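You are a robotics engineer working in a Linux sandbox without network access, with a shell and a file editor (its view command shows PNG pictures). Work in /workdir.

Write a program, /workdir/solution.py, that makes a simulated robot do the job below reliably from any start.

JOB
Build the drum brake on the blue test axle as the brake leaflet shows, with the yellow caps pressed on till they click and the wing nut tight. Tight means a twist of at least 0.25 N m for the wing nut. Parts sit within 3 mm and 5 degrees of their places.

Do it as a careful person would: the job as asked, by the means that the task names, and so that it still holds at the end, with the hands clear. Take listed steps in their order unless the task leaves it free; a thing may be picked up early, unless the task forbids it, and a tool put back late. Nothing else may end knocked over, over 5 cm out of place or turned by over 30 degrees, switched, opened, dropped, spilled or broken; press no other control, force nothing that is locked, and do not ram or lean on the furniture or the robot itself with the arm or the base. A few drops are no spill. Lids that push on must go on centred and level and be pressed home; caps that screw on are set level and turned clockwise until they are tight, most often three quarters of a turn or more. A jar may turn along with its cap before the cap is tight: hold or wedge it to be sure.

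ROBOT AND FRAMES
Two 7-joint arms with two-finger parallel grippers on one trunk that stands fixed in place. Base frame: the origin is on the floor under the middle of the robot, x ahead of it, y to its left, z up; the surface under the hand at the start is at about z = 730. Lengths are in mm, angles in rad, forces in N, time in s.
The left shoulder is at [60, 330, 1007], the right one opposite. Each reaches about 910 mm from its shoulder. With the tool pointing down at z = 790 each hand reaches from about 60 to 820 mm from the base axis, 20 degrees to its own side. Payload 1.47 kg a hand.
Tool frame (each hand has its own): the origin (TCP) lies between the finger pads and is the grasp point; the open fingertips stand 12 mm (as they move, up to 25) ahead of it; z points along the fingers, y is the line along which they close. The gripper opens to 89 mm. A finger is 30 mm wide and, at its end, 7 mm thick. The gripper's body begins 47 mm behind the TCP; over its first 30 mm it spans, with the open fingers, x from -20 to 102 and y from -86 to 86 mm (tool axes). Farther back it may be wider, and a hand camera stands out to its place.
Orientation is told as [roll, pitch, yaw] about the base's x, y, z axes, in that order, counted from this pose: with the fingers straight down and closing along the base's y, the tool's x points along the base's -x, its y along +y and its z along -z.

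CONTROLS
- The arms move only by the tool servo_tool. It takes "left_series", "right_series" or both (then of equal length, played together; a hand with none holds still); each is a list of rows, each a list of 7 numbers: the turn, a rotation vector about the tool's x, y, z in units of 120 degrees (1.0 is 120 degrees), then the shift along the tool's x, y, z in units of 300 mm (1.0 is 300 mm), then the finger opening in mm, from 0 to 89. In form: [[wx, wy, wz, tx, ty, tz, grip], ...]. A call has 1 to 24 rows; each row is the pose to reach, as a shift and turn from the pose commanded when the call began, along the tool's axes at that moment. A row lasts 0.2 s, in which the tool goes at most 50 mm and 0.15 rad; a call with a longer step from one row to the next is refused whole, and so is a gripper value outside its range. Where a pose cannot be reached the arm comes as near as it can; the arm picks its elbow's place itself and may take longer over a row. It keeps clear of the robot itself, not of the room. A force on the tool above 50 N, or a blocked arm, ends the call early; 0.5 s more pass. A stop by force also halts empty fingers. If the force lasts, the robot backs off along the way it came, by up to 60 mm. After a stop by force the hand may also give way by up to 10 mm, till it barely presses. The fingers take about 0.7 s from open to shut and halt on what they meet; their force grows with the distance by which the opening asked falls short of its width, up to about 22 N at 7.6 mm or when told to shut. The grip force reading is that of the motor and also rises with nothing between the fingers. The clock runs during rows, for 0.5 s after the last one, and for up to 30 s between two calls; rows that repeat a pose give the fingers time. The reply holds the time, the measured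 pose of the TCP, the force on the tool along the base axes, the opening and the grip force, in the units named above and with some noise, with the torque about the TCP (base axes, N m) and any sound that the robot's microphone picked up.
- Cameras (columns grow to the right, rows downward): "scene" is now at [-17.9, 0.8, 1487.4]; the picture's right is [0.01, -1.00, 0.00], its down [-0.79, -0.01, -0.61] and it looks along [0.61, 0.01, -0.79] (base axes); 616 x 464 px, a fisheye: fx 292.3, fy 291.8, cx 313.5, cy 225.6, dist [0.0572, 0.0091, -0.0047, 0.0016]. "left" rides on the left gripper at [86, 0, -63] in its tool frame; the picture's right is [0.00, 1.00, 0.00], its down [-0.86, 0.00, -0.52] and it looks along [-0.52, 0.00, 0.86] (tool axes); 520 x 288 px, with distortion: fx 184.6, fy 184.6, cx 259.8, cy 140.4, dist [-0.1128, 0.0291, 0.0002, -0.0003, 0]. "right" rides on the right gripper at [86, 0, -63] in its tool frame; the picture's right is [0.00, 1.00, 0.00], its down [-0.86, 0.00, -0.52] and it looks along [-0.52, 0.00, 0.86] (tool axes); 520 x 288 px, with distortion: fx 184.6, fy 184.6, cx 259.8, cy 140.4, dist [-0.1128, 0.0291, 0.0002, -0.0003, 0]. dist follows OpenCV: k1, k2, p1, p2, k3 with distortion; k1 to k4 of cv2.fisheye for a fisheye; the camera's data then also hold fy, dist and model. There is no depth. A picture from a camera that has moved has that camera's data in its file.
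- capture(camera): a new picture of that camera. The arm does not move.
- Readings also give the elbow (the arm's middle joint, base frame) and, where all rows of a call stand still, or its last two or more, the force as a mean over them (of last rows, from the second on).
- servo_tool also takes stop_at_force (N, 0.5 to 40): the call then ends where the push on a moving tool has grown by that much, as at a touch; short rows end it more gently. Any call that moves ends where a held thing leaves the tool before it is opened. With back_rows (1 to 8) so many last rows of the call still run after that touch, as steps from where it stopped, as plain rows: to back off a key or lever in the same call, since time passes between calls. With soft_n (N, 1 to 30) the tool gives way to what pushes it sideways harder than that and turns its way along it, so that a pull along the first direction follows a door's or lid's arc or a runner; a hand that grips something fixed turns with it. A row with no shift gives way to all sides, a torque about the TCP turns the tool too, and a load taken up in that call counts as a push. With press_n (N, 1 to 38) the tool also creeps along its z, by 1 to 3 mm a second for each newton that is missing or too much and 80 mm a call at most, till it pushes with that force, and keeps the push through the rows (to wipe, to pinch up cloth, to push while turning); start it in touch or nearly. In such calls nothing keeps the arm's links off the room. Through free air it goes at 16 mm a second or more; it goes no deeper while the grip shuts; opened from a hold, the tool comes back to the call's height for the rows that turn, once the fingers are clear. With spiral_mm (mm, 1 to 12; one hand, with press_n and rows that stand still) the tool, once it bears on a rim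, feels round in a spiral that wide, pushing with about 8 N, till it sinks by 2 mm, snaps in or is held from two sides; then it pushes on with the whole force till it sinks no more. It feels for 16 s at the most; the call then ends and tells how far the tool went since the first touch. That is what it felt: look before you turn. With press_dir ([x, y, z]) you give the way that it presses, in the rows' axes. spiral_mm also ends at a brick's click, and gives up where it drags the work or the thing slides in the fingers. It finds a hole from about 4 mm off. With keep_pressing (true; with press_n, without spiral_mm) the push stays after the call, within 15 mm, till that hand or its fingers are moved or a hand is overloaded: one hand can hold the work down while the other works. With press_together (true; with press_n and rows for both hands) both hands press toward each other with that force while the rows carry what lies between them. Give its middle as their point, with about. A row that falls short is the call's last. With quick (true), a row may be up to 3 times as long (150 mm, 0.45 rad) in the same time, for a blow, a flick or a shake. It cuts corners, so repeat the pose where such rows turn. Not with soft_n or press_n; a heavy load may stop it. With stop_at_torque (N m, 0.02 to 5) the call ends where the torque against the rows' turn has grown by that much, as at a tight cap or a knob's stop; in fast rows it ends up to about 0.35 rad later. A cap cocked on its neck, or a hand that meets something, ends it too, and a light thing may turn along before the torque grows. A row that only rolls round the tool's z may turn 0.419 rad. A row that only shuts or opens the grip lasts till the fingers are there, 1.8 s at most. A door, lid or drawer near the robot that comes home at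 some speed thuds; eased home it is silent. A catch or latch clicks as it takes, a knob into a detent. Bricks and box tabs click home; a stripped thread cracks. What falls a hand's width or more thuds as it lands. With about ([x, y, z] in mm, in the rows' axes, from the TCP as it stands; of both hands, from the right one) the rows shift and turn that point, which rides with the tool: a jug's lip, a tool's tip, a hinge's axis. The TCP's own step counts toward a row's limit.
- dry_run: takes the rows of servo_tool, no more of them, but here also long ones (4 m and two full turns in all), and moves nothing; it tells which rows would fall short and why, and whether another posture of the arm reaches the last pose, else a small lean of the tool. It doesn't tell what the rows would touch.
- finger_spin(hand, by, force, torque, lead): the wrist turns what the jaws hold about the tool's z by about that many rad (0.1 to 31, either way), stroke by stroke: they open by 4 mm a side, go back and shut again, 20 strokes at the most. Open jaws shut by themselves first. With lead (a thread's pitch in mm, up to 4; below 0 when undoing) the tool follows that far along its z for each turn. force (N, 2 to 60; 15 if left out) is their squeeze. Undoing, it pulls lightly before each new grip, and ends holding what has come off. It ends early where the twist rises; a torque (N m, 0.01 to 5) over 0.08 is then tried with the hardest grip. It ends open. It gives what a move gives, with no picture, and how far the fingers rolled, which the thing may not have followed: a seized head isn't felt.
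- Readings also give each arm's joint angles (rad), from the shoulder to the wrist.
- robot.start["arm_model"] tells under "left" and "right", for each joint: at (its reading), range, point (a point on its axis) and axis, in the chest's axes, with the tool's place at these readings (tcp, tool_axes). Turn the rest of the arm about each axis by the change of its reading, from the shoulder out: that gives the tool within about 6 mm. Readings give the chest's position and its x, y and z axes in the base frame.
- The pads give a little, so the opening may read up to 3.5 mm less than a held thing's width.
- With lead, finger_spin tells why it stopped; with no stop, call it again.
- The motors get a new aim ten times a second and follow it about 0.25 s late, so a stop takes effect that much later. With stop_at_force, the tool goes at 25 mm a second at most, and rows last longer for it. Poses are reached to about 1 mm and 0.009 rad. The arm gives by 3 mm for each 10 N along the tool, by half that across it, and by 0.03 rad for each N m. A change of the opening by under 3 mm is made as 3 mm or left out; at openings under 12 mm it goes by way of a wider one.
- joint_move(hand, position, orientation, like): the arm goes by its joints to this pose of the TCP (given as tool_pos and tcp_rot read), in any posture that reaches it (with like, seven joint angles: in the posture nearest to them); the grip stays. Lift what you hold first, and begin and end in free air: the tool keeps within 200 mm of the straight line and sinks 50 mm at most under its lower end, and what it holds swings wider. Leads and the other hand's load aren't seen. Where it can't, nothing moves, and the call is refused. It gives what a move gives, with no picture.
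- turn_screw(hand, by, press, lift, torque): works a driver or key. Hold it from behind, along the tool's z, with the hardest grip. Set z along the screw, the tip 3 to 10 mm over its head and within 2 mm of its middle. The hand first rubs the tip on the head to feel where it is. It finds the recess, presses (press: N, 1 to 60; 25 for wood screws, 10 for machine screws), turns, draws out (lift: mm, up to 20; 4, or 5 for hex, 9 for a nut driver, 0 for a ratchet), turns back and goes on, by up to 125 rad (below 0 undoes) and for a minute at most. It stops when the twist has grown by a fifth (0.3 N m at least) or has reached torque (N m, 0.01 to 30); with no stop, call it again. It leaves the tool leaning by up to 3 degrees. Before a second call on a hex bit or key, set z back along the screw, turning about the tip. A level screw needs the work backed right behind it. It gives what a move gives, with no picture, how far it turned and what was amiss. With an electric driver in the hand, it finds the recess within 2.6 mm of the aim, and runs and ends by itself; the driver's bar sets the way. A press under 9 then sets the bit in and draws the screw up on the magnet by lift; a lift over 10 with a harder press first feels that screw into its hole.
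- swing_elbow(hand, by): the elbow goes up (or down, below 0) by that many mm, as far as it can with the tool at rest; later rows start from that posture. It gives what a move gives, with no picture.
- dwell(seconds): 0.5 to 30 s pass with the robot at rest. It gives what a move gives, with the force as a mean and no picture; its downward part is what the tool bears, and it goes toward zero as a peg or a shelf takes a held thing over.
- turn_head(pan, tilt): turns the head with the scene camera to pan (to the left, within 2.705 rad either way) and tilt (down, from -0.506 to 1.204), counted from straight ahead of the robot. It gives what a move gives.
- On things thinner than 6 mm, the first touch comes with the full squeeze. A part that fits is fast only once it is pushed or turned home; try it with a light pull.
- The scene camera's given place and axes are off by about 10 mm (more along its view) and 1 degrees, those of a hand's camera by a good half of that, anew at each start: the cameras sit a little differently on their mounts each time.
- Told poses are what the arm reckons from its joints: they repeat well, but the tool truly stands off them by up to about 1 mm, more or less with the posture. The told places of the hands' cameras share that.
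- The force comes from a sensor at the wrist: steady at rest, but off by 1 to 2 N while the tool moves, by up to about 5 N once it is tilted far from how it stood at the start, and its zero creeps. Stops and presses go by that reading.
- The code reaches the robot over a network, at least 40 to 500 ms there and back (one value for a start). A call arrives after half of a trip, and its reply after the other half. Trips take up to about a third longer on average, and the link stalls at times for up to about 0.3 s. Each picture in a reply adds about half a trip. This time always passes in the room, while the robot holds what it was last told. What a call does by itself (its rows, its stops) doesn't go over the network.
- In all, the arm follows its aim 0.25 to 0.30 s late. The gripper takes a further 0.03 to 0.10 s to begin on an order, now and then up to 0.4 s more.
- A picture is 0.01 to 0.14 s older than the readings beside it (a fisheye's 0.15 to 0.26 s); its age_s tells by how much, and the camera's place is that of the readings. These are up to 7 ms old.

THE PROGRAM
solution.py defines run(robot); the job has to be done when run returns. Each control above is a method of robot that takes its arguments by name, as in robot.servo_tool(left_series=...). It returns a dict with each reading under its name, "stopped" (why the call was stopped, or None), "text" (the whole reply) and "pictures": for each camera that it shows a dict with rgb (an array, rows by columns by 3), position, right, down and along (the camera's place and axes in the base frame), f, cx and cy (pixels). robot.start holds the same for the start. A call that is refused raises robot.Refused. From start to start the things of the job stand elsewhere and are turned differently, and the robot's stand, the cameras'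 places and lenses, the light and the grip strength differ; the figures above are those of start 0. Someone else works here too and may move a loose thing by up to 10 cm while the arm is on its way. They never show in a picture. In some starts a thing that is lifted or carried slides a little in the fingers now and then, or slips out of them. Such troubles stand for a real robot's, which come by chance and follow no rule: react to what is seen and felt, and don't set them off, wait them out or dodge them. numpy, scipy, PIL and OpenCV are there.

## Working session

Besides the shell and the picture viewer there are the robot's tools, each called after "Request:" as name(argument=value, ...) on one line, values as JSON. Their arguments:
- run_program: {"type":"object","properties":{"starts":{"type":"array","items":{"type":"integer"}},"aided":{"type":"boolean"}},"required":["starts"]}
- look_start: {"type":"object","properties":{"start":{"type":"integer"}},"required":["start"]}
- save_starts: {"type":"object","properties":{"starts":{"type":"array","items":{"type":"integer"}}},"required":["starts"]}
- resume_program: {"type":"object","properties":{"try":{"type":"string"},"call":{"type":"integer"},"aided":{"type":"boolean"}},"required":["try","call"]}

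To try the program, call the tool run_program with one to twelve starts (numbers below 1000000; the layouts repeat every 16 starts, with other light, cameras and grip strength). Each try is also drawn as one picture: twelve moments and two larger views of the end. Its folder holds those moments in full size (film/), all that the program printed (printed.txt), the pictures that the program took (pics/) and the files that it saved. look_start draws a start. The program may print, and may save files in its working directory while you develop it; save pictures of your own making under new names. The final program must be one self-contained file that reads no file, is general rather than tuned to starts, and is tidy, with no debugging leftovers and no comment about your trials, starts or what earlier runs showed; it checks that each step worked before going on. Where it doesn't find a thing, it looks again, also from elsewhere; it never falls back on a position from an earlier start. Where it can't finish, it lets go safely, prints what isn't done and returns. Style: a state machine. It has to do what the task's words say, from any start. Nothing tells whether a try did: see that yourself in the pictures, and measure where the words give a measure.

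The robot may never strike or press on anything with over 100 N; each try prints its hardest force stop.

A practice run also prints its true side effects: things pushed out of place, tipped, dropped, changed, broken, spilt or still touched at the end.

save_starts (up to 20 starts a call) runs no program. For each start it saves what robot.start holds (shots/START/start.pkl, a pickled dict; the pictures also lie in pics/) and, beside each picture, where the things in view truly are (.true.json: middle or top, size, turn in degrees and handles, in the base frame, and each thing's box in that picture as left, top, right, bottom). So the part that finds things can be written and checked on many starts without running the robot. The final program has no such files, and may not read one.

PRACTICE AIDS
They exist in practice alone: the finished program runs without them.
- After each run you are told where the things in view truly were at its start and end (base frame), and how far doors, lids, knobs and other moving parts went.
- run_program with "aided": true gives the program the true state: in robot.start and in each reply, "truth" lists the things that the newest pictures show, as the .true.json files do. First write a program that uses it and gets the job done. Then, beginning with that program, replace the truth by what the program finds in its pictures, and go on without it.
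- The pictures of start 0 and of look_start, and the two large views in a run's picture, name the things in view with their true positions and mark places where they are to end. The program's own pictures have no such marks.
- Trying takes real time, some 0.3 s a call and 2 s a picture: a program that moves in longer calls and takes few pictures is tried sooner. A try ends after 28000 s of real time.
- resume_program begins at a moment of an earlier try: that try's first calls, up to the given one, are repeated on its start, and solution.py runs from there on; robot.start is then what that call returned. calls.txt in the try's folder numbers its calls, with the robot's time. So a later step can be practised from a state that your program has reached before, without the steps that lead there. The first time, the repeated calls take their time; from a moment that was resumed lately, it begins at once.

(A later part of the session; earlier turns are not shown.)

```bash
cd /workdir/dev && cat p40_find.py p20_parts.py
```

```text
# ---------------------------------------------------------------------------
# The table top, and finding parts on it.
# ---------------------------------------------------------------------------

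def disc(cells):
    return cv2.getStructuringElement(cv2.MORPH_ELLIPSE, (2 * cells + 1,) * 2)


def level_grid(low, high, step):
    return np.dstack(np.meshgrid(*[np.arange(a, b + 0.01, step) for a, b in zip(low, high)], indexing='ij'))


def at_height(xy, z):
    return np.concatenate([xy, np.full((*xy.shape[:-1], 1), z)], -1)


class Ground:
    """A map of the table top, with the leaflet and whatever else stands on it that is no part of the job."""
    CELL = 4.0

    def __init__(self, pictures, axle):
        self.low = axle[:2, 3] - [340, 540]
        self.xy = level_grid(self.low, axle[:2, 3] + [420, 540], self.CELL)
        points = at_height(self.xy, TABLE)
        seen, plain, redness, white = np.zeros((4, *points.shape[:2]))
        for picture in pictures:
            shown = picture.shows(points) & (unit(picture.eye - points)[..., 2] > 0.6)
            red, blue, bright = np.moveaxis(picture.lookup(picture.colours(), picture.project(points)), 2, 0)
            wood = shown & (np.hypot(red - 0.02, blue) < 0.11) & (bright > -0.9)
            seen += shown
            plain += wood
            redness += wood * (RUDDY[0] * red + RUDDY[1] * blue)
            white += shown & (np.hypot(red + 0.13, blue - 0.25) < 0.08) & (bright > -0.1)
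        bare = cv2.morphologyEx((plain > 0.25 * seen).astype(np.uint8), cv2.MORPH_OPEN, disc(2))
        self.bare, self.redness = bare.astype(float), bare * redness / np.maximum(plain, 1)
        labels = ndimage.label(bare)[0]
        top = labels == np.bincount(labels[bare > 0]).argmax()
        self.table = cv2.fillConvexPoly(np.zeros_like(bare), cv2.convexHull(np.argwhere(top)[:, ::-1].astype(np.int32)), 1) > 0
        behind = (self.xy[..., 0] > axle[0, 3] + 120) & self.table.any(0)
        solid = (self.table | behind) & (bare == 0) & (np.linalg.norm(self.xy - axle[:2, 3], axis=2) > 112)
        labels = ndimage.label(cv2.morphologyEx(solid.astype(np.uint8), cv2.MORPH_OPEN, disc(2)))[0]
        self.heights = np.zeros(bare.shape)
        for number, box in enumerate(ndimage.find_objects(labels), 1):
            patch = labels == number
            if max(span.stop - span.start for span in box) * self.CELL > 200:
                paper = white[patch].sum() > 0.2 * seen[patch].sum() or not self.table[patch].all() and behind[patch].all()
                ramp = np.minimum(270, 15 + 1.8 * self.CELL * np.cumsum(patch, 0))
                self.heights[patch] = ramp[patch] if paper else 80
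        self.clutter = np.c_[self.xy.reshape(-1, 2), TABLE + self.heights.ravel()][self.heights.ravel() > 0]
        self.clear = ndimage.distance_transform_edt(self.table & (self.heights == 0)) * self.CELL
        self.foreign = ndimage.binary_dilation(self.heights > 0, iterations=2)

    def lookup(self, layer, points):
        cells = np.clip(np.rint((points[..., :2] - self.low) / self.CELL).astype(int), 0, np.array(layer.shape) - 1)
        return layer[cells[..., 0], cells[..., 1]]


def find_board(ground, pictures, others):
    """The parts board is a little redder than the table round it."""
    def mean_over(mask):
        total, count = (cv2.filter2D(layer, -1, mask / mask.sum(), borderType=cv2.BORDER_CONSTANT)
                        for layer in (ground.redness, ground.bare))
        return np.where(count > 0.45, total / np.maximum(count, 0.01), np.nan)

    board, guesses = SHAPES['board'], []
    for yaw in np.radians(np.arange(0, 180, 5)):
        beyond = (np.abs(level_grid((-180, -180), (180, 180), ground.CELL) @ rz(yaw)[:2, :2]) - board.high[:2]).max(2)
        contrast = np.nan_to_num(mean_over((beyond < 0) & (beyond > -30)) - mean_over((beyond > 0) & (beyond < 30)))
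        guesses.append((contrast.max(), pose([*ground.xy.reshape(-1, 2)[contrast.argmax()], TABLE], rz(yaw))))
    guess = max(guesses, key=lambda entry: entry[0])[1]
    views = best_views(pictures, guess[:3, 3], 6)
    found = [fit(board, guess @ pose(R=rz(a)), views, LEVEL * [9, 9, 1, 1, 1, 0.1], others, (7, 5, 4, 3, 2, 1.5)) for a in (0, PI)]
    match, T = max(((edge_match(board, T, views, others)[0], T) for T in found), key=lambda entry: entry[0])
    return T if match > 0.25 else None


def best_views(pictures, point, most):
    """The nearest pictures that show a point."""
    ring = point + 12 * np.array([[0, 0, 0], [1, 0, 0], [-1, 0, 0], [0, 1, 0], [0, -1, 0]])
    return sorted((picture for picture in pictures if picture.shows(ring).all()),
                  key=lambda picture: np.linalg.norm(picture.eye - point))[:most]


@cache
def pixel_rays(size, focal, centre, dist):
    pixels = np.dstack(np.meshgrid(np.arange(size[0]), np.arange(size[1]))).astype(np.float32)
    flat = cv2.undistortPoints(((pixels - centre) / focal).reshape(-1, 1, 2), np.eye(3), np.array(dist))
    return at_height(flat.reshape(pixels.shape), 1).astype(np.float32)


GREYS = [1, 2]
FAMILIES = [GREYS, [3, 4], [5]]


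class Clues:
    """What a picture shows beyond the things that are known."""
    FAR = 4000.0

    def __init__(self, picture, things, ground):
        self.picture = picture
        keys = np.full(picture.rgb.shape[:2], self.FAR * 8, np.float32)
        for shape, T in things:
            points, normals, tones = shape.skin
            world = apply(T, points)
            shown = picture.shows(world) & (((picture.eye - world) * (normals @ T[:3, :3].T)).sum(1) > 0)
            if shown.any():
                distance, own = np.linalg.norm(world[shown] - picture.eye, axis=1), np.full_like(keys, self.FAR * 8)
                np.minimum.at(own, tuple(np.rint(picture.project(world[shown])).astype(int).T[::-1]),
                              (np.rint(distance) * 8 + tones[shown]).astype(np.float32))
                gap = 1.3 * shape.step * picture.focal[0] / np.percentile(distance, 25)
                keys = np.minimum(keys, cv2.erode(own, disc(math.ceil(0.6 * gap))))
        self.depth, labels = np.divmod(keys.astype(np.int16), 8)
        rays = pixel_rays(*map(tuple, (picture.size, picture.focal, picture.centre, picture.dist))) @ picture.camera[:3, :3].T
        floor = picture.eye + rays * ((TABLE - picture.eye[2]) / np.minimum(rays[..., 2:], -0.05))
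        tones, behind = picture.tones, self.depth == self.FAR
        usual = np.where(behind & (ground.lookup(ground.clear, floor) < 6), tones[GREYS].max(0), -20)
        present = np.array([cv2.dilate((labels == tone).view(np.uint8), disc(2)) > 0 for tone in range(len(TONES))])
        present[GREYS] |= present[-1] & present[0]
        usual = np.maximum(usual, np.where(present, tones, -20).max(0))
        self.valid = picture.unmasked & ~(behind & ground.lookup(ground.foreign, floor))
        self.maps = np.concatenate([np.clip(tones - usual, -25, 25), picture.contrasts]) * self.valid
        best = np.maximum(tones.max(0) - 10, usual + 7)
        self.odd = np.dstack([(tones[family].max(0) > best) & self.valid for family in FAMILIES])
        known = np.zeros((BINS, *keys.shape), np.uint8)
        for shape, T in things:
            points, tangents, real = shape.lines(apply(inv(T), picture.eye))
            real &= self.open(apply(T, points), 5)
            pixels, normals, _ = picture.across(T, points[real], tangents[real])
            known[(bin_of(normals), *np.rint(pixels).astype(int).T[::-1])] = 1
        old = np.array([cv2.dilate(layer, disc(2)) for layer in known | np.roll(known, 1, 0) | np.roll(known, -1, 0)]) > 0
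        self.maps[len(TONES):][old] = 0
        self.old = np.packbits(old, 0, 'little')[0]

    def open(self, points, slack):
        """Which points show in the picture with no known thing before them."""
        picture = self.picture
        return picture.shows(points) & (np.linalg.norm(points - picture.eye, axis=-1)
                                        < picture.lookup(self.depth, picture.project(points)) + slack)

    def scan(self, shape, turns, places):
        """A rough score for each turn of a shape with its middle at each of the places, which lie close together."""
        picture, centre = self.picture, places.mean(0)
        shifts = np.rint(picture.project(places) - picture.project(centre)).astype(int)
        middle = np.rint(picture.project(centre)).astype(int)
        reach = np.abs(picture.project(centre + shape.radius * np.vstack([np.eye(3), -np.eye(3)])) - middle).max()
        half = int(1.5 * reach + np.abs(shifts).max() + 2)
        pixels = middle + level_grid((-half, -half), (half, half), 1).astype(int).swapaxes(0, 1)
        inside = np.clip(pixels, 0, picture.size - 1)
        window = self.maps[:, inside[..., 1], inside[..., 0]].astype(np.float32)
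        window *= picture.lookup(self.depth, pixels) > np.linalg.norm(centre - picture.eye) - shape.radius - 12
        side, scores = 2 * half + 1, []
        offsets, which = np.unique(shifts @ [1, side], return_inverse=True)
        for R in turns:
            points, tangents, lengths, spots, tones, areas = shape.aspect((picture.eye - centre) @ R)
            T = pose(centre, R)
            edge, normals, _ = picture.across(T, points, tangents)
            cells = np.rint(np.vstack([edge, picture.project(apply(T, spots))])).astype(int) - middle + half
            index = np.r_[len(TONES) + bin_of(normals), tones] * side * side + cells @ [1, side]
            scores.append(np.float32(np.r_[lengths, areas] / 10) @ window.take(index[:, None] + offsets, mode='clip'))
        return np.array(scores)[:, which]

    def weigh(self, shape, T):
        """The score of one pose, and the most that it could be."""
        picture, T = self.picture, T @ pose(shape.middle)
        points, tangents, lengths, spots, tones, areas = shape.aspect(apply(inv(T), picture.eye))
        pixels, normals, _ = picture.across(T, points, tangents)
        offset, weight = picture.nearest_edges(pixels, normals, 1.5)
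        u, v = np.clip(np.rint(pixels).astype(int), 0, picture.size - 1).T
        lengths = lengths * (self.open(apply(T, points), 6) & self.valid[v, u] & (self.old[v, u] >> bin_of(normals) & 1 == 0))
        u, v = np.clip(np.rint(picture.project(apply(T, spots))).astype(int), 0, picture.size - 1).T
        areas = areas * (self.open(apply(T, spots), 6) & self.valid[v, u])
        met = lengths @ (weight / (1 + offset ** 4))
        return np.array([EDGE_WORTH * (met - 0.35 * lengths.sum()) + areas @ self.maps[tones, v, u] / 10, met, lengths.sum()])


def grounded(shape, T, things):
    """The pose of a part that rests close to a level face, put right down on it."""
    points = apply(T, shape.points)
    bottom = points[:, 2].min()
    feet, levels = points[points[:, 2] < bottom + 0.4, :2], [TABLE] if bottom < TABLE + 3.5 else []
    for other, at in things:
        faces = apply(at, other.skin[0][other.skin[1] @ at[2, :3] > 0.999])
        faces = faces[(np.abs(faces[:, 2] - bottom) < 3.5) & (np.linalg.norm(faces[:, :2] - feet.mean(0), axis=1) < shape.radius)]
        levels += list(faces[np.linalg.norm(faces[:, None, :2] - feet, axis=2).min(1) < 2.5, 2])
    return shifted(T, UP * (np.median(levels) - bottom)) if levels else T


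class Find(namedtuple('Find', 'score match kind T')):
    @property
    def convincing(self):
        return self.match > 0.42 and self.score > 12 * self.kind.shape.radius


class Finder:
    """Tells where parts lie, from a set of pictures."""
    LEVELS = TABLE + np.array([3, 8, 13, 19, 26, 34, 41, 50, 59, 68, 80, 93])

    def __init__(self, pictures, things, ground):
        self.pictures, self.things, self.ground = pictures, things, ground
        self.known = np.vstack([apply(T, shape.skin[0]) for shape, T in things])
        self.clues = cache(lambda picture: Clues(picture, things, ground))

    def clouds(self, low, high):
        """Clouds of points in a stretch of the table that most views show as something new, each with its tones."""
        xy = level_grid(low, high, 3.0)
        points = np.stack([at_height(xy, z) for z in self.LEVELS], 2)
        under = np.full(xy.shape[:2], TABLE)
        cells = np.rint((self.known[:, :2] - low) / 3).astype(int)
        inside = ((cells >= 0) & (cells < under.shape)).all(1)
        np.maximum.at(under, tuple(cells[inside].T), self.known[inside, 2])
        over = ndimage.binary_dilation(self.ground.table, iterations=6) & ~self.ground.foreign
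        room = self.ground.lookup(over, xy)[..., None] & (self.LEVELS < ndimage.maximum_filter(under, 7)[..., None] + 42)
        seen, odd = np.zeros((*room.shape, 1)), np.zeros((*room.shape, len(FAMILIES)))
        for picture in self.pictures:
            near = room & (np.linalg.norm(xy - picture.eye[:2], axis=2) < 0.95 * (picture.eye[2] - TABLE))[..., None]
            if near.any():
                clues, pixels = self.clues(picture), picture.project(points[near])
                shown = (clues.open(points[near], 3) & picture.lookup(clues.valid, pixels))[:, None]
                seen[near] += shown
                odd[near] += shown & picture.lookup(clues.odd, pixels)
        found = []
        for family, filled in zip(FAMILIES, np.moveaxis((odd >= 2) & (odd > 0.6 * seen), 3, 0)):
            labels = ndimage.label(ndimage.binary_dilation(filled.any(2)))[0]
            found += [(points[filled & (labels == number)[..., None]], family) for number in range(1, labels.max() + 1)]
        return sorted((entry for entry in found if len(entry[0]) >= 8), key=lambda entry: -len(entry[0]))

    def judge(self, kind, T, views):
        score, met, length = sum(self.clues(view).weigh(kind.shape, T) for view in views)
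        return Find(score / len(views), met / max(length, 30), kind, T)

    def refine(self, kind, T, views, reaches=(4, 3, 2, 1.5)):
        """Fits a pose in all ways, then lays the part down level if it rests nearly so."""
        shape = kind.shape
        others = [(other, at) for other, at in self.things
                  if np.linalg.norm(apply(at, other.middle) - apply(T, shape.middle)) < other.radius + shape.radius + 40]
        T = fit(shape, T, views, [3, 3, 3, 0.15, 0.15, 0.15], others, reaches)
        free = self.judge(kind, T, views)
        R = kind.levelled(T[:3, :3])
        if np.abs((shape.skin[0] - shape.middle) @ (R - T[:3, :3]).T).max() > 3.5:
            return free
        T = fit(shape, pose(apply(T, shape.middle) - R @ shape.middle, R), views, [2, 2, 2, 1e-4, 1e-4, 0.1], others, (2, 1.5))
        level = self.judge(kind, T, views)
        return level if level.score > free.score - 0.06 * abs(free.score) else free

    def tip(self, kind, T, views):
        """Tips a rough pose for as long as that fits better, as the part may lean on something."""
        shape = kind.shape
        R, middle = T[:3, :3], apply(T, shape.middle)
        angle = min(0.25, 5 / shape.radius)
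        for _ in range(4):
            turns = [R] + [turn(sign * angle * axis) @ R for axis in np.eye(3) for sign in (-1, 1)]
            places = middle + np.mgrid[-3:3.1:1.5, -3:3.1:1.5, -3:3.1:1.5].reshape(3, -1).T
            scores = sum(self.clues(view).scan(shape, turns, places) for view in views)
            scores[1:] -= 0.02 * abs(scores.max())
            best, place = np.unravel_index(scores.argmax(), scores.shape)
            R, middle = turns[best], places[place]
            if best == 0:
                break
        return pose(middle - R @ shape.middle, R)

    def search(self, kind, low, high, rests, views=None):
        """The best pose for a part whose middle lies between two corners."""
        shape, trials = kind.shape, []
        tiles = np.maximum(1, np.rint((high - low)[:2] / 40)).astype(int)
        size = (high - low)[:2] / tiles
        for tile in np.ndindex(*tiles):
            xy = level_grid(low[:2] + size * tile, low[:2] + size * tile + size, 2.2 + shape.radius / 40).reshape(-1, 2)
            under = self.known[np.linalg.norm(self.known[:, :2] - xy.mean(0), axis=1) < size.max() / 2 + 0.6 * shape.radius, 2]
            for rest in rests:
                turns, depth = kind.headings(rest), kind.depth(rest)
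                floors = np.arange(TABLE, min(under.max(initial=TABLE) + 2, max(high[2] - depth, TABLE + 1)), 4.0)
                floors = floors[floors + depth > min(low[2], floors[-1] + depth - 1)]
                places = np.vstack([at_height(xy, floor + depth) for floor in floors])
                shown = views or best_views(self.pictures, places.mean(0), 4)
                if shown:
                    scores = sum(self.clues(view).scan(shape, turns, places) for view in shown) / len(shown)
                    for k in np.argsort(-scores.max(1))[:3]:
                        trials.append((scores[k].max(), pose(places[scores[k].argmax()] - turns[k] @ shape.middle, turns[k])))
        trials, chosen = sorted(trials, key=lambda trial: -trial[0]), []
        for score, T in trials:
            if len(chosen) < 3 and score > 0.7 * max(trials[0][0], 1) and all(kind.apart(T, other) > 8 for other in chosen):
                chosen.append(T)
        finds = [self.refine(kind, self.tip(kind, T, shown), shown) for T in chosen
                 for shown in [views or best_views(self.pictures, apply(T, shape.middle), 4)] if shown]
        return max(finds, key=lambda find: find.score, default=None)

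    def near(self, kind, T):
        """The best pose for a part that is believed to lie about so."""
        middle, finds = apply(T, kind.shape.middle), [self.refine(kind, T, self.pictures)]
        if kind.shape.radius < 50 or finds[0].match < 0.55:
            finds.append(self.search(kind, middle - 7, middle + 7, kind.rests, self.pictures))
        return max(filter(None, finds), key=lambda find: find.score)

    def explain(self, cloud, kinds):
        """The likeliest part in a cloud.  Small kinds wait while a large one may be in it."""
        low, high = cloud.min(0), cloud.max(0)
        span, finds = np.linalg.norm((high - low)[:2]), []
        kinds = [kind for kind in kinds if span > 0.8 * kind.shape.radius - 8 and len(cloud) > kind.shape.radius ** 2 / 12]
        least = min(span / 4.5, 0.6 * max((kind.shape.radius for kind in kinds), default=0))
        kinds = [kind for kind in kinds if kind.shape.radius > least]
        for rests in (slice(1), slice(1, None)):
            for kind in kinds:
                play = np.maximum((high - low) / 2 - 0.6 * kind.shape.radius, 6 + 0.15 * kind.shape.radius)
                finds.append(self.search(kind, (low + high) / 2 - play, (low + high) / 2 + play, kind.rests[rests]))
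            finds = sorted(filter(None, finds), key=lambda find: -find.score)
            if finds and finds[0].kind.shape.radius > 50 and finds[0].match > 0.55:
                break
        return finds


# ---------------------------------------------------------------------------
# The things of the job.  The axle's frame has its origin at the foot of the
# axle, x toward the torque pin and y toward the anchor pins.
# ---------------------------------------------------------------------------

TABLE = 730.0
AXLE_TOP = 108.0
TORQUE_PIN = (78.0, 0.0, 0.0)
BUSH = (0.0, -42.0, 0.0)


def anchor(side):
    return np.array([13.0 * side, 42.0, 0.0])


def shoe_shape(side, lining):
    def arc(a, b):
        return (rad(a), rad(b)) if side > 0 else (rad(180 - b), rad(180 - a))

    toe = np.array([(5.2, -50), (13.9, -48.6), (11.2, -33.2), (5.2, -33.2)]) * [side, 1]
    posts = [solid for y in (-22, 22) for solid in (rod('steel', 4.9, 9.3, 13.6, at=(34 * side, y, 0)),
                                                    pin('steel', 2.3, 13.6, 22, at=(34 * side, y, 0)))]
    return Shape(rod('steel', 9.5, 5, 21.8, 4.45, at=anchor(side)),
                 rod('steel', 48, 6, 9.3, 34, arc=arc(-74, 61)),
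                 rod('steel', 50.9, 0, 21.7, 48, arc=arc(-74, 57)),
                 rod(lining, 54.9, 2, 19.7, 50.9, arc=arc(-64, 50)),
                 Slab('steel', toe[::side], 3, 18.8), *posts)


WING = [(11.2, 2), (21, 12), (24.3, 21), (22.4, 25.4), (16.6, 24.8), (9.5, 11)]

SHAPES = {
    'base': Shape(block('blue', -61.1, 91, -56.9, 56.9, 0, 8), rod('blue', 17.7, 8, 29.7),
                  rod('steel', 5.9, 29.7, AXLE_TOP), rod('blue', 7.9, 8, 29.5, at=TORQUE_PIN),
                  pin('steel', 3.9, 29.5, 46.3, at=TORQUE_PIN),
                  *[rod('steel', 5.8, 8, 11.8, at=(x, y, 0)) for x in (-50, 80) for y in (-46, 46)], step=2.5),
    'board': Shape(block('wood', -112, 112, -88, 88, 0, 10), rod('wood', 15, 10, 34, 7, at=(-73.3, 63.2, 0)),
                   *[solid for x, r in ((-38, 3.5), (-12, 3.5), (-88, 4.9))
                     for solid in (rod('wood', r + 3.2, 10, 18, at=(x, 0, 0)), rod('wood', r, 18, 23, at=(x, 0, 0)))],
                   step=2.5),
    'plate': Shape(Turned('steel', [(6.35, 0), (65.8, 0), (65.8, 7.7), (63.6, 7.7), (63.6, 5), (13.8, 5),
                                    (13.8, 16), (6.35, 16)]),
                   rod('brass', 10.7, 0, 6.6, 6.9, at=BUSH), rod('steel', 9.3, 0, 5.5, 4.4, at=TORQUE_PIN),
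                   block('steel', 65, 72, -7.7, 7.7, 0, 5.5),
                   *[solid for side in (-1, 1) for solid in (rod('steel', 7, 5, 10, at=anchor(side)),
                                                             pin('steel', 3.9, 10, 38.4, at=anchor(side)))], step=2.5),
    'cam': Shape(rod('steel', 5.7, 0, 22), rod('steel', 9.7, 22, 23.6), block('steel', -3.8, 3.8, -9.7, 9.7, 23.6, 43.8),
                 step=1.5),
    'leading shoe': shoe_shape(1, 'brown'),
    'trailing shoe': shoe_shape(-1, 'dark'),
    'spring': Shape(rod('brass', 4.7, -23.7, 23.7, R=ry(PI / 2)),
                    *[rod('brass', 5.5, -0.9, 0.9, 3.2, at=(x, 0, 0)) for x in (-34, 34)], step=1.5),
    'link': Shape(block('dark', -6, 6, -6, 6, 0, 2.7), *[rod('dark', 8.5, 0, 2.7, 4.7, at=(x, 0, 0)) for x in (-13, 13)],
                  step=1.5),
    'cap': Shape(Turned('yellow', [(4.2, 0), (7.3, 0), (7.3, 9.6), (5.4, 12), (0, 12), (0, 9), (4.2, 9)]), step=1.2),
    'sleeve': Shape(rod('steel', 10.9, 0, 27.8, 6.5), step=1.5),
    'drum': Shape(rod('red', 62.1, 0, 38.8, 56.8), rod('red', 14.9, 33.3, 51.6, 6.5),
                  *[block('red', 13.5, 57.2, -5.5, 5.5, 33.3, 38.7, R=rz(rad(90 + 72 * k))) for k in range(5)], step=2.5),
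    'washer': Shape(rod('brass', 14.8, 0, 2.5, 6.6), step=1.5),
    'nut': Shape(rod('steel', 11.4, 0, 10.9, 6.2), *[Slab('steel', WING, -2, 2, R=rz(a) @ rx(PI / 2)) for a in (0, PI)],
                 step=1.5),
}


def resting(down):
    """The turn that brings a direction of a thing straight down."""
    down = unit(np.array(down, float) + [1e-6, 0, 0])
    return turn(unit(np.cross(down, -UP)) * math.acos(np.clip(-down[2], -1, 1)))


class Kind:
    """What is known of a kind of part.

    It looks the same after 1/spins of a turn (0: any turn) and, with flips, upside down.  downs are its
    directions that may point down at rest.  A grip is a middle, the line of closing and the width;
    bites tell how far past that middle the fingertips may go, the best first.  Let go within the angle
    topple of a resting pose, it falls into it."""

    def __init__(self, name, spins, flips, downs, grips, bites, topple):
        self.topple = topple
        self.name, self.shape, self.spins, self.grips, self.bites = name, SHAPES[name], spins, grips, bites
        self.tone = np.bincount(self.shape.skin[2]).argmax()
        self.rests = [resting(down) for down in downs]
        self.flips = [np.eye(3), rx(PI)][:1 + flips]
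        self.twins = [rz(2 * PI * k / (spins or 24)) @ flip for flip in self.flips for k in range(spins or 24)]

    def about_middle(self, R):
        return pose(self.shape.middle - R @ self.shape.middle, R)

    def apart(self, A, B):
        """How far the points of the part lie apart at two poses, at most, if what looks alike counts as alike."""
        points = self.shape.creases[0][::7] - self.shape.middle
        shift = apply(A, self.shape.middle) - apply(B, self.shape.middle)
        turns = np.array(self.twins)
        if not self.spins:
            turns = np.array([flip @ rz(heading(M[:2, 0] + M[1::-1, 1] * [1, -1]))
                              for flip in self.flips for M in [(B[:3, :3] @ flip).T @ A[:3, :3]]])
        return float(np.linalg.norm(shift + points @ (A[:3, :3] - B[:3, :3] @ turns).swapaxes(1, 2), axis=2).max(1).min())

    def levelled(self, R):
        """The nearest turn at which the part stands on one of its ends."""
        return resting(R[:, 2] * -np.sign(R[2, 2] + 1e-9)) @ R

    def depth(self, R):
        """How far the part reaches below its middle when turned by R."""
        return float(-((self.shape.points - self.shape.middle) @ R[2]).min())

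    def headings(self, rest):
        """The turns about the vertical that make a resting part look different."""
        period = 2 * PI
        if abs(rest[2, 2]) > 0.99:
            period = period / self.spins if self.spins else 0.01
        return [rz(a) @ rest for a in np.linspace(0, period, math.ceil(period * self.shape.radius / 5.5), endpoint=False)]


def round_grips(z, width, step=15, first=0.0):
    return [((0, 0, z), rz(rad(a))[:, 0], width) for a in np.arange(first, 180, step)]


def shoe_grips(side):
    outward = [np.array([side * math.cos(a), math.sin(a), 0]) for a in np.radians([0, -28, 22, -54, 40])]
    return [*[(50.1 * out + z * UP, out, 9.7) for out in outward for z in (17, 1.2)], ((50 * side, 0, 10.85), (0, 0, 1), 21.7)]


UPRIGHT = (0, 0, -1)
KINDS = {kind.name: kind for kind in (
    Kind('plate', 1, False, [UPRIGHT, (0, -0.27, 0.96)], round_grips(12, 27.6, 45, 22.5), (5, 3), 0.6),
    Kind('cam', 2, False, [UPRIGHT, (0.96, 0, 0.28), (0.98, 0, -0.19), (0, 1, 0), (0.8, 0.6, 0), (0.8, -0.6, 0)],
         [((0, 0, 36), (1, 0, 0), 7.6), ((0, 0, 36), (0, 1, 0), 19.4)], (6, 3), 0),
    *[Kind(name, 1, False, [UPRIGHT, UP, (1, 0, 0), (-1, 0, 0)], shoe_grips(side), (2, 4), 1.2)
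      for name, side in (('leading shoe', 1), ('trailing shoe', -1))],
    Kind('spring', 2, True, [UPRIGHT, (0, 0.55, -0.83), (0, -0.55, -0.83)],
         [((0, 0, 0), (1, 0, 0), 79), *[((x, 0, 0), rx(rad(a))[:, 1], 9.4) for x in (0, -14, 14) for a in range(-60, 61, 20)]],
         (3.6,), 0),
    Kind('link', 2, True, [UPRIGHT], [((0, 0, 1.35), (0, 1, 0), 17), ((0, 0, 1.35), (1, 0, 0), 43)], (2.3, 1.05), 0.6),
    Kind('cap', 0, False, [UPRIGHT, (1, 0, 0), UP], round_grips(5.5, 14.6), (3, 1.5), 0.6),
    Kind('sleeve', 0, True, [UPRIGHT, (1, 0, 0)], [grip for z in (13.9, 20, 7.8) for grip in round_grips(z, 21.8, 20)], (2, 5), 0.4),
    Kind('drum', 5, False, [UPRIGHT, UP], round_grips(45, 29.8, 18), (5, 3.5), 0.6),
    Kind('washer', 0, True, [UPRIGHT], round_grips(1.25, 29.6), (2.2, 0.95), 0.6),
    Kind('nut', 2, False, [UPRIGHT, (0, 0.84, 0.54), (0, 1, 0), UP],
         [*[((0, 0, 6), rz(rad(a))[:, 1], 22.8) for a in (0, -16, 16)], ((0, 0, 21), (1, 0, 0), 48.6)], (3, 1.5), 0.6))}

# The steps of the leaflet.  seat: where the part goes in the axle's frame; catches: the heights above
# that at which it may catch on a pin; fall: from how high it may be let go; lean: how far the tool may lean.
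Step = namedtuple('Step', 'name carrier seat catches fall lean')
STEPS = [Step('plate', 'axle', (0, 0, 30), (78, 16.3), 3, 0.3),
         Step('cam', 'plate', (0, -42, 15), (21.6,), 12, 1.0),
         Step('leading shoe', 'plate', (0, 0, 35), (28.4, 20.8), 4, 0.45),
         Step('trailing shoe', 'plate', (0, 0, 35), (28.4, 20.8), 4, 0.45),
         Step('spring', 'shoes', (0, -22, 50), (), 12, 0.01),
         Step('spring', 'shoes', (0, 22, 50), (), 12, 0.01),
         Step('link', 'plate', (0, 42, 57), (11.4,), 4, 0.25),
         Step('cap', 'plate', (13, 42, 60), (8.4,), 0, 0.45),
         Step('cap', 'plate', (-13, 42, 60), (8.4,), 0, 0.45),
         Step('sleeve', 'axle', (0, 0, 46), (62,), 25, 0.45),
         Step('drum', 'axle', (0, 0, 40), (34.7, 17), 4, 0.3),
         Step('washer', 'axle', (0, 0, 92), (16,), 8, 0.45),
         Step('nut', 'axle', (0, 0, 94.5), (13.5,), 0, 0.01)]
THREAD, PITCH = 10.5, 1.8
```

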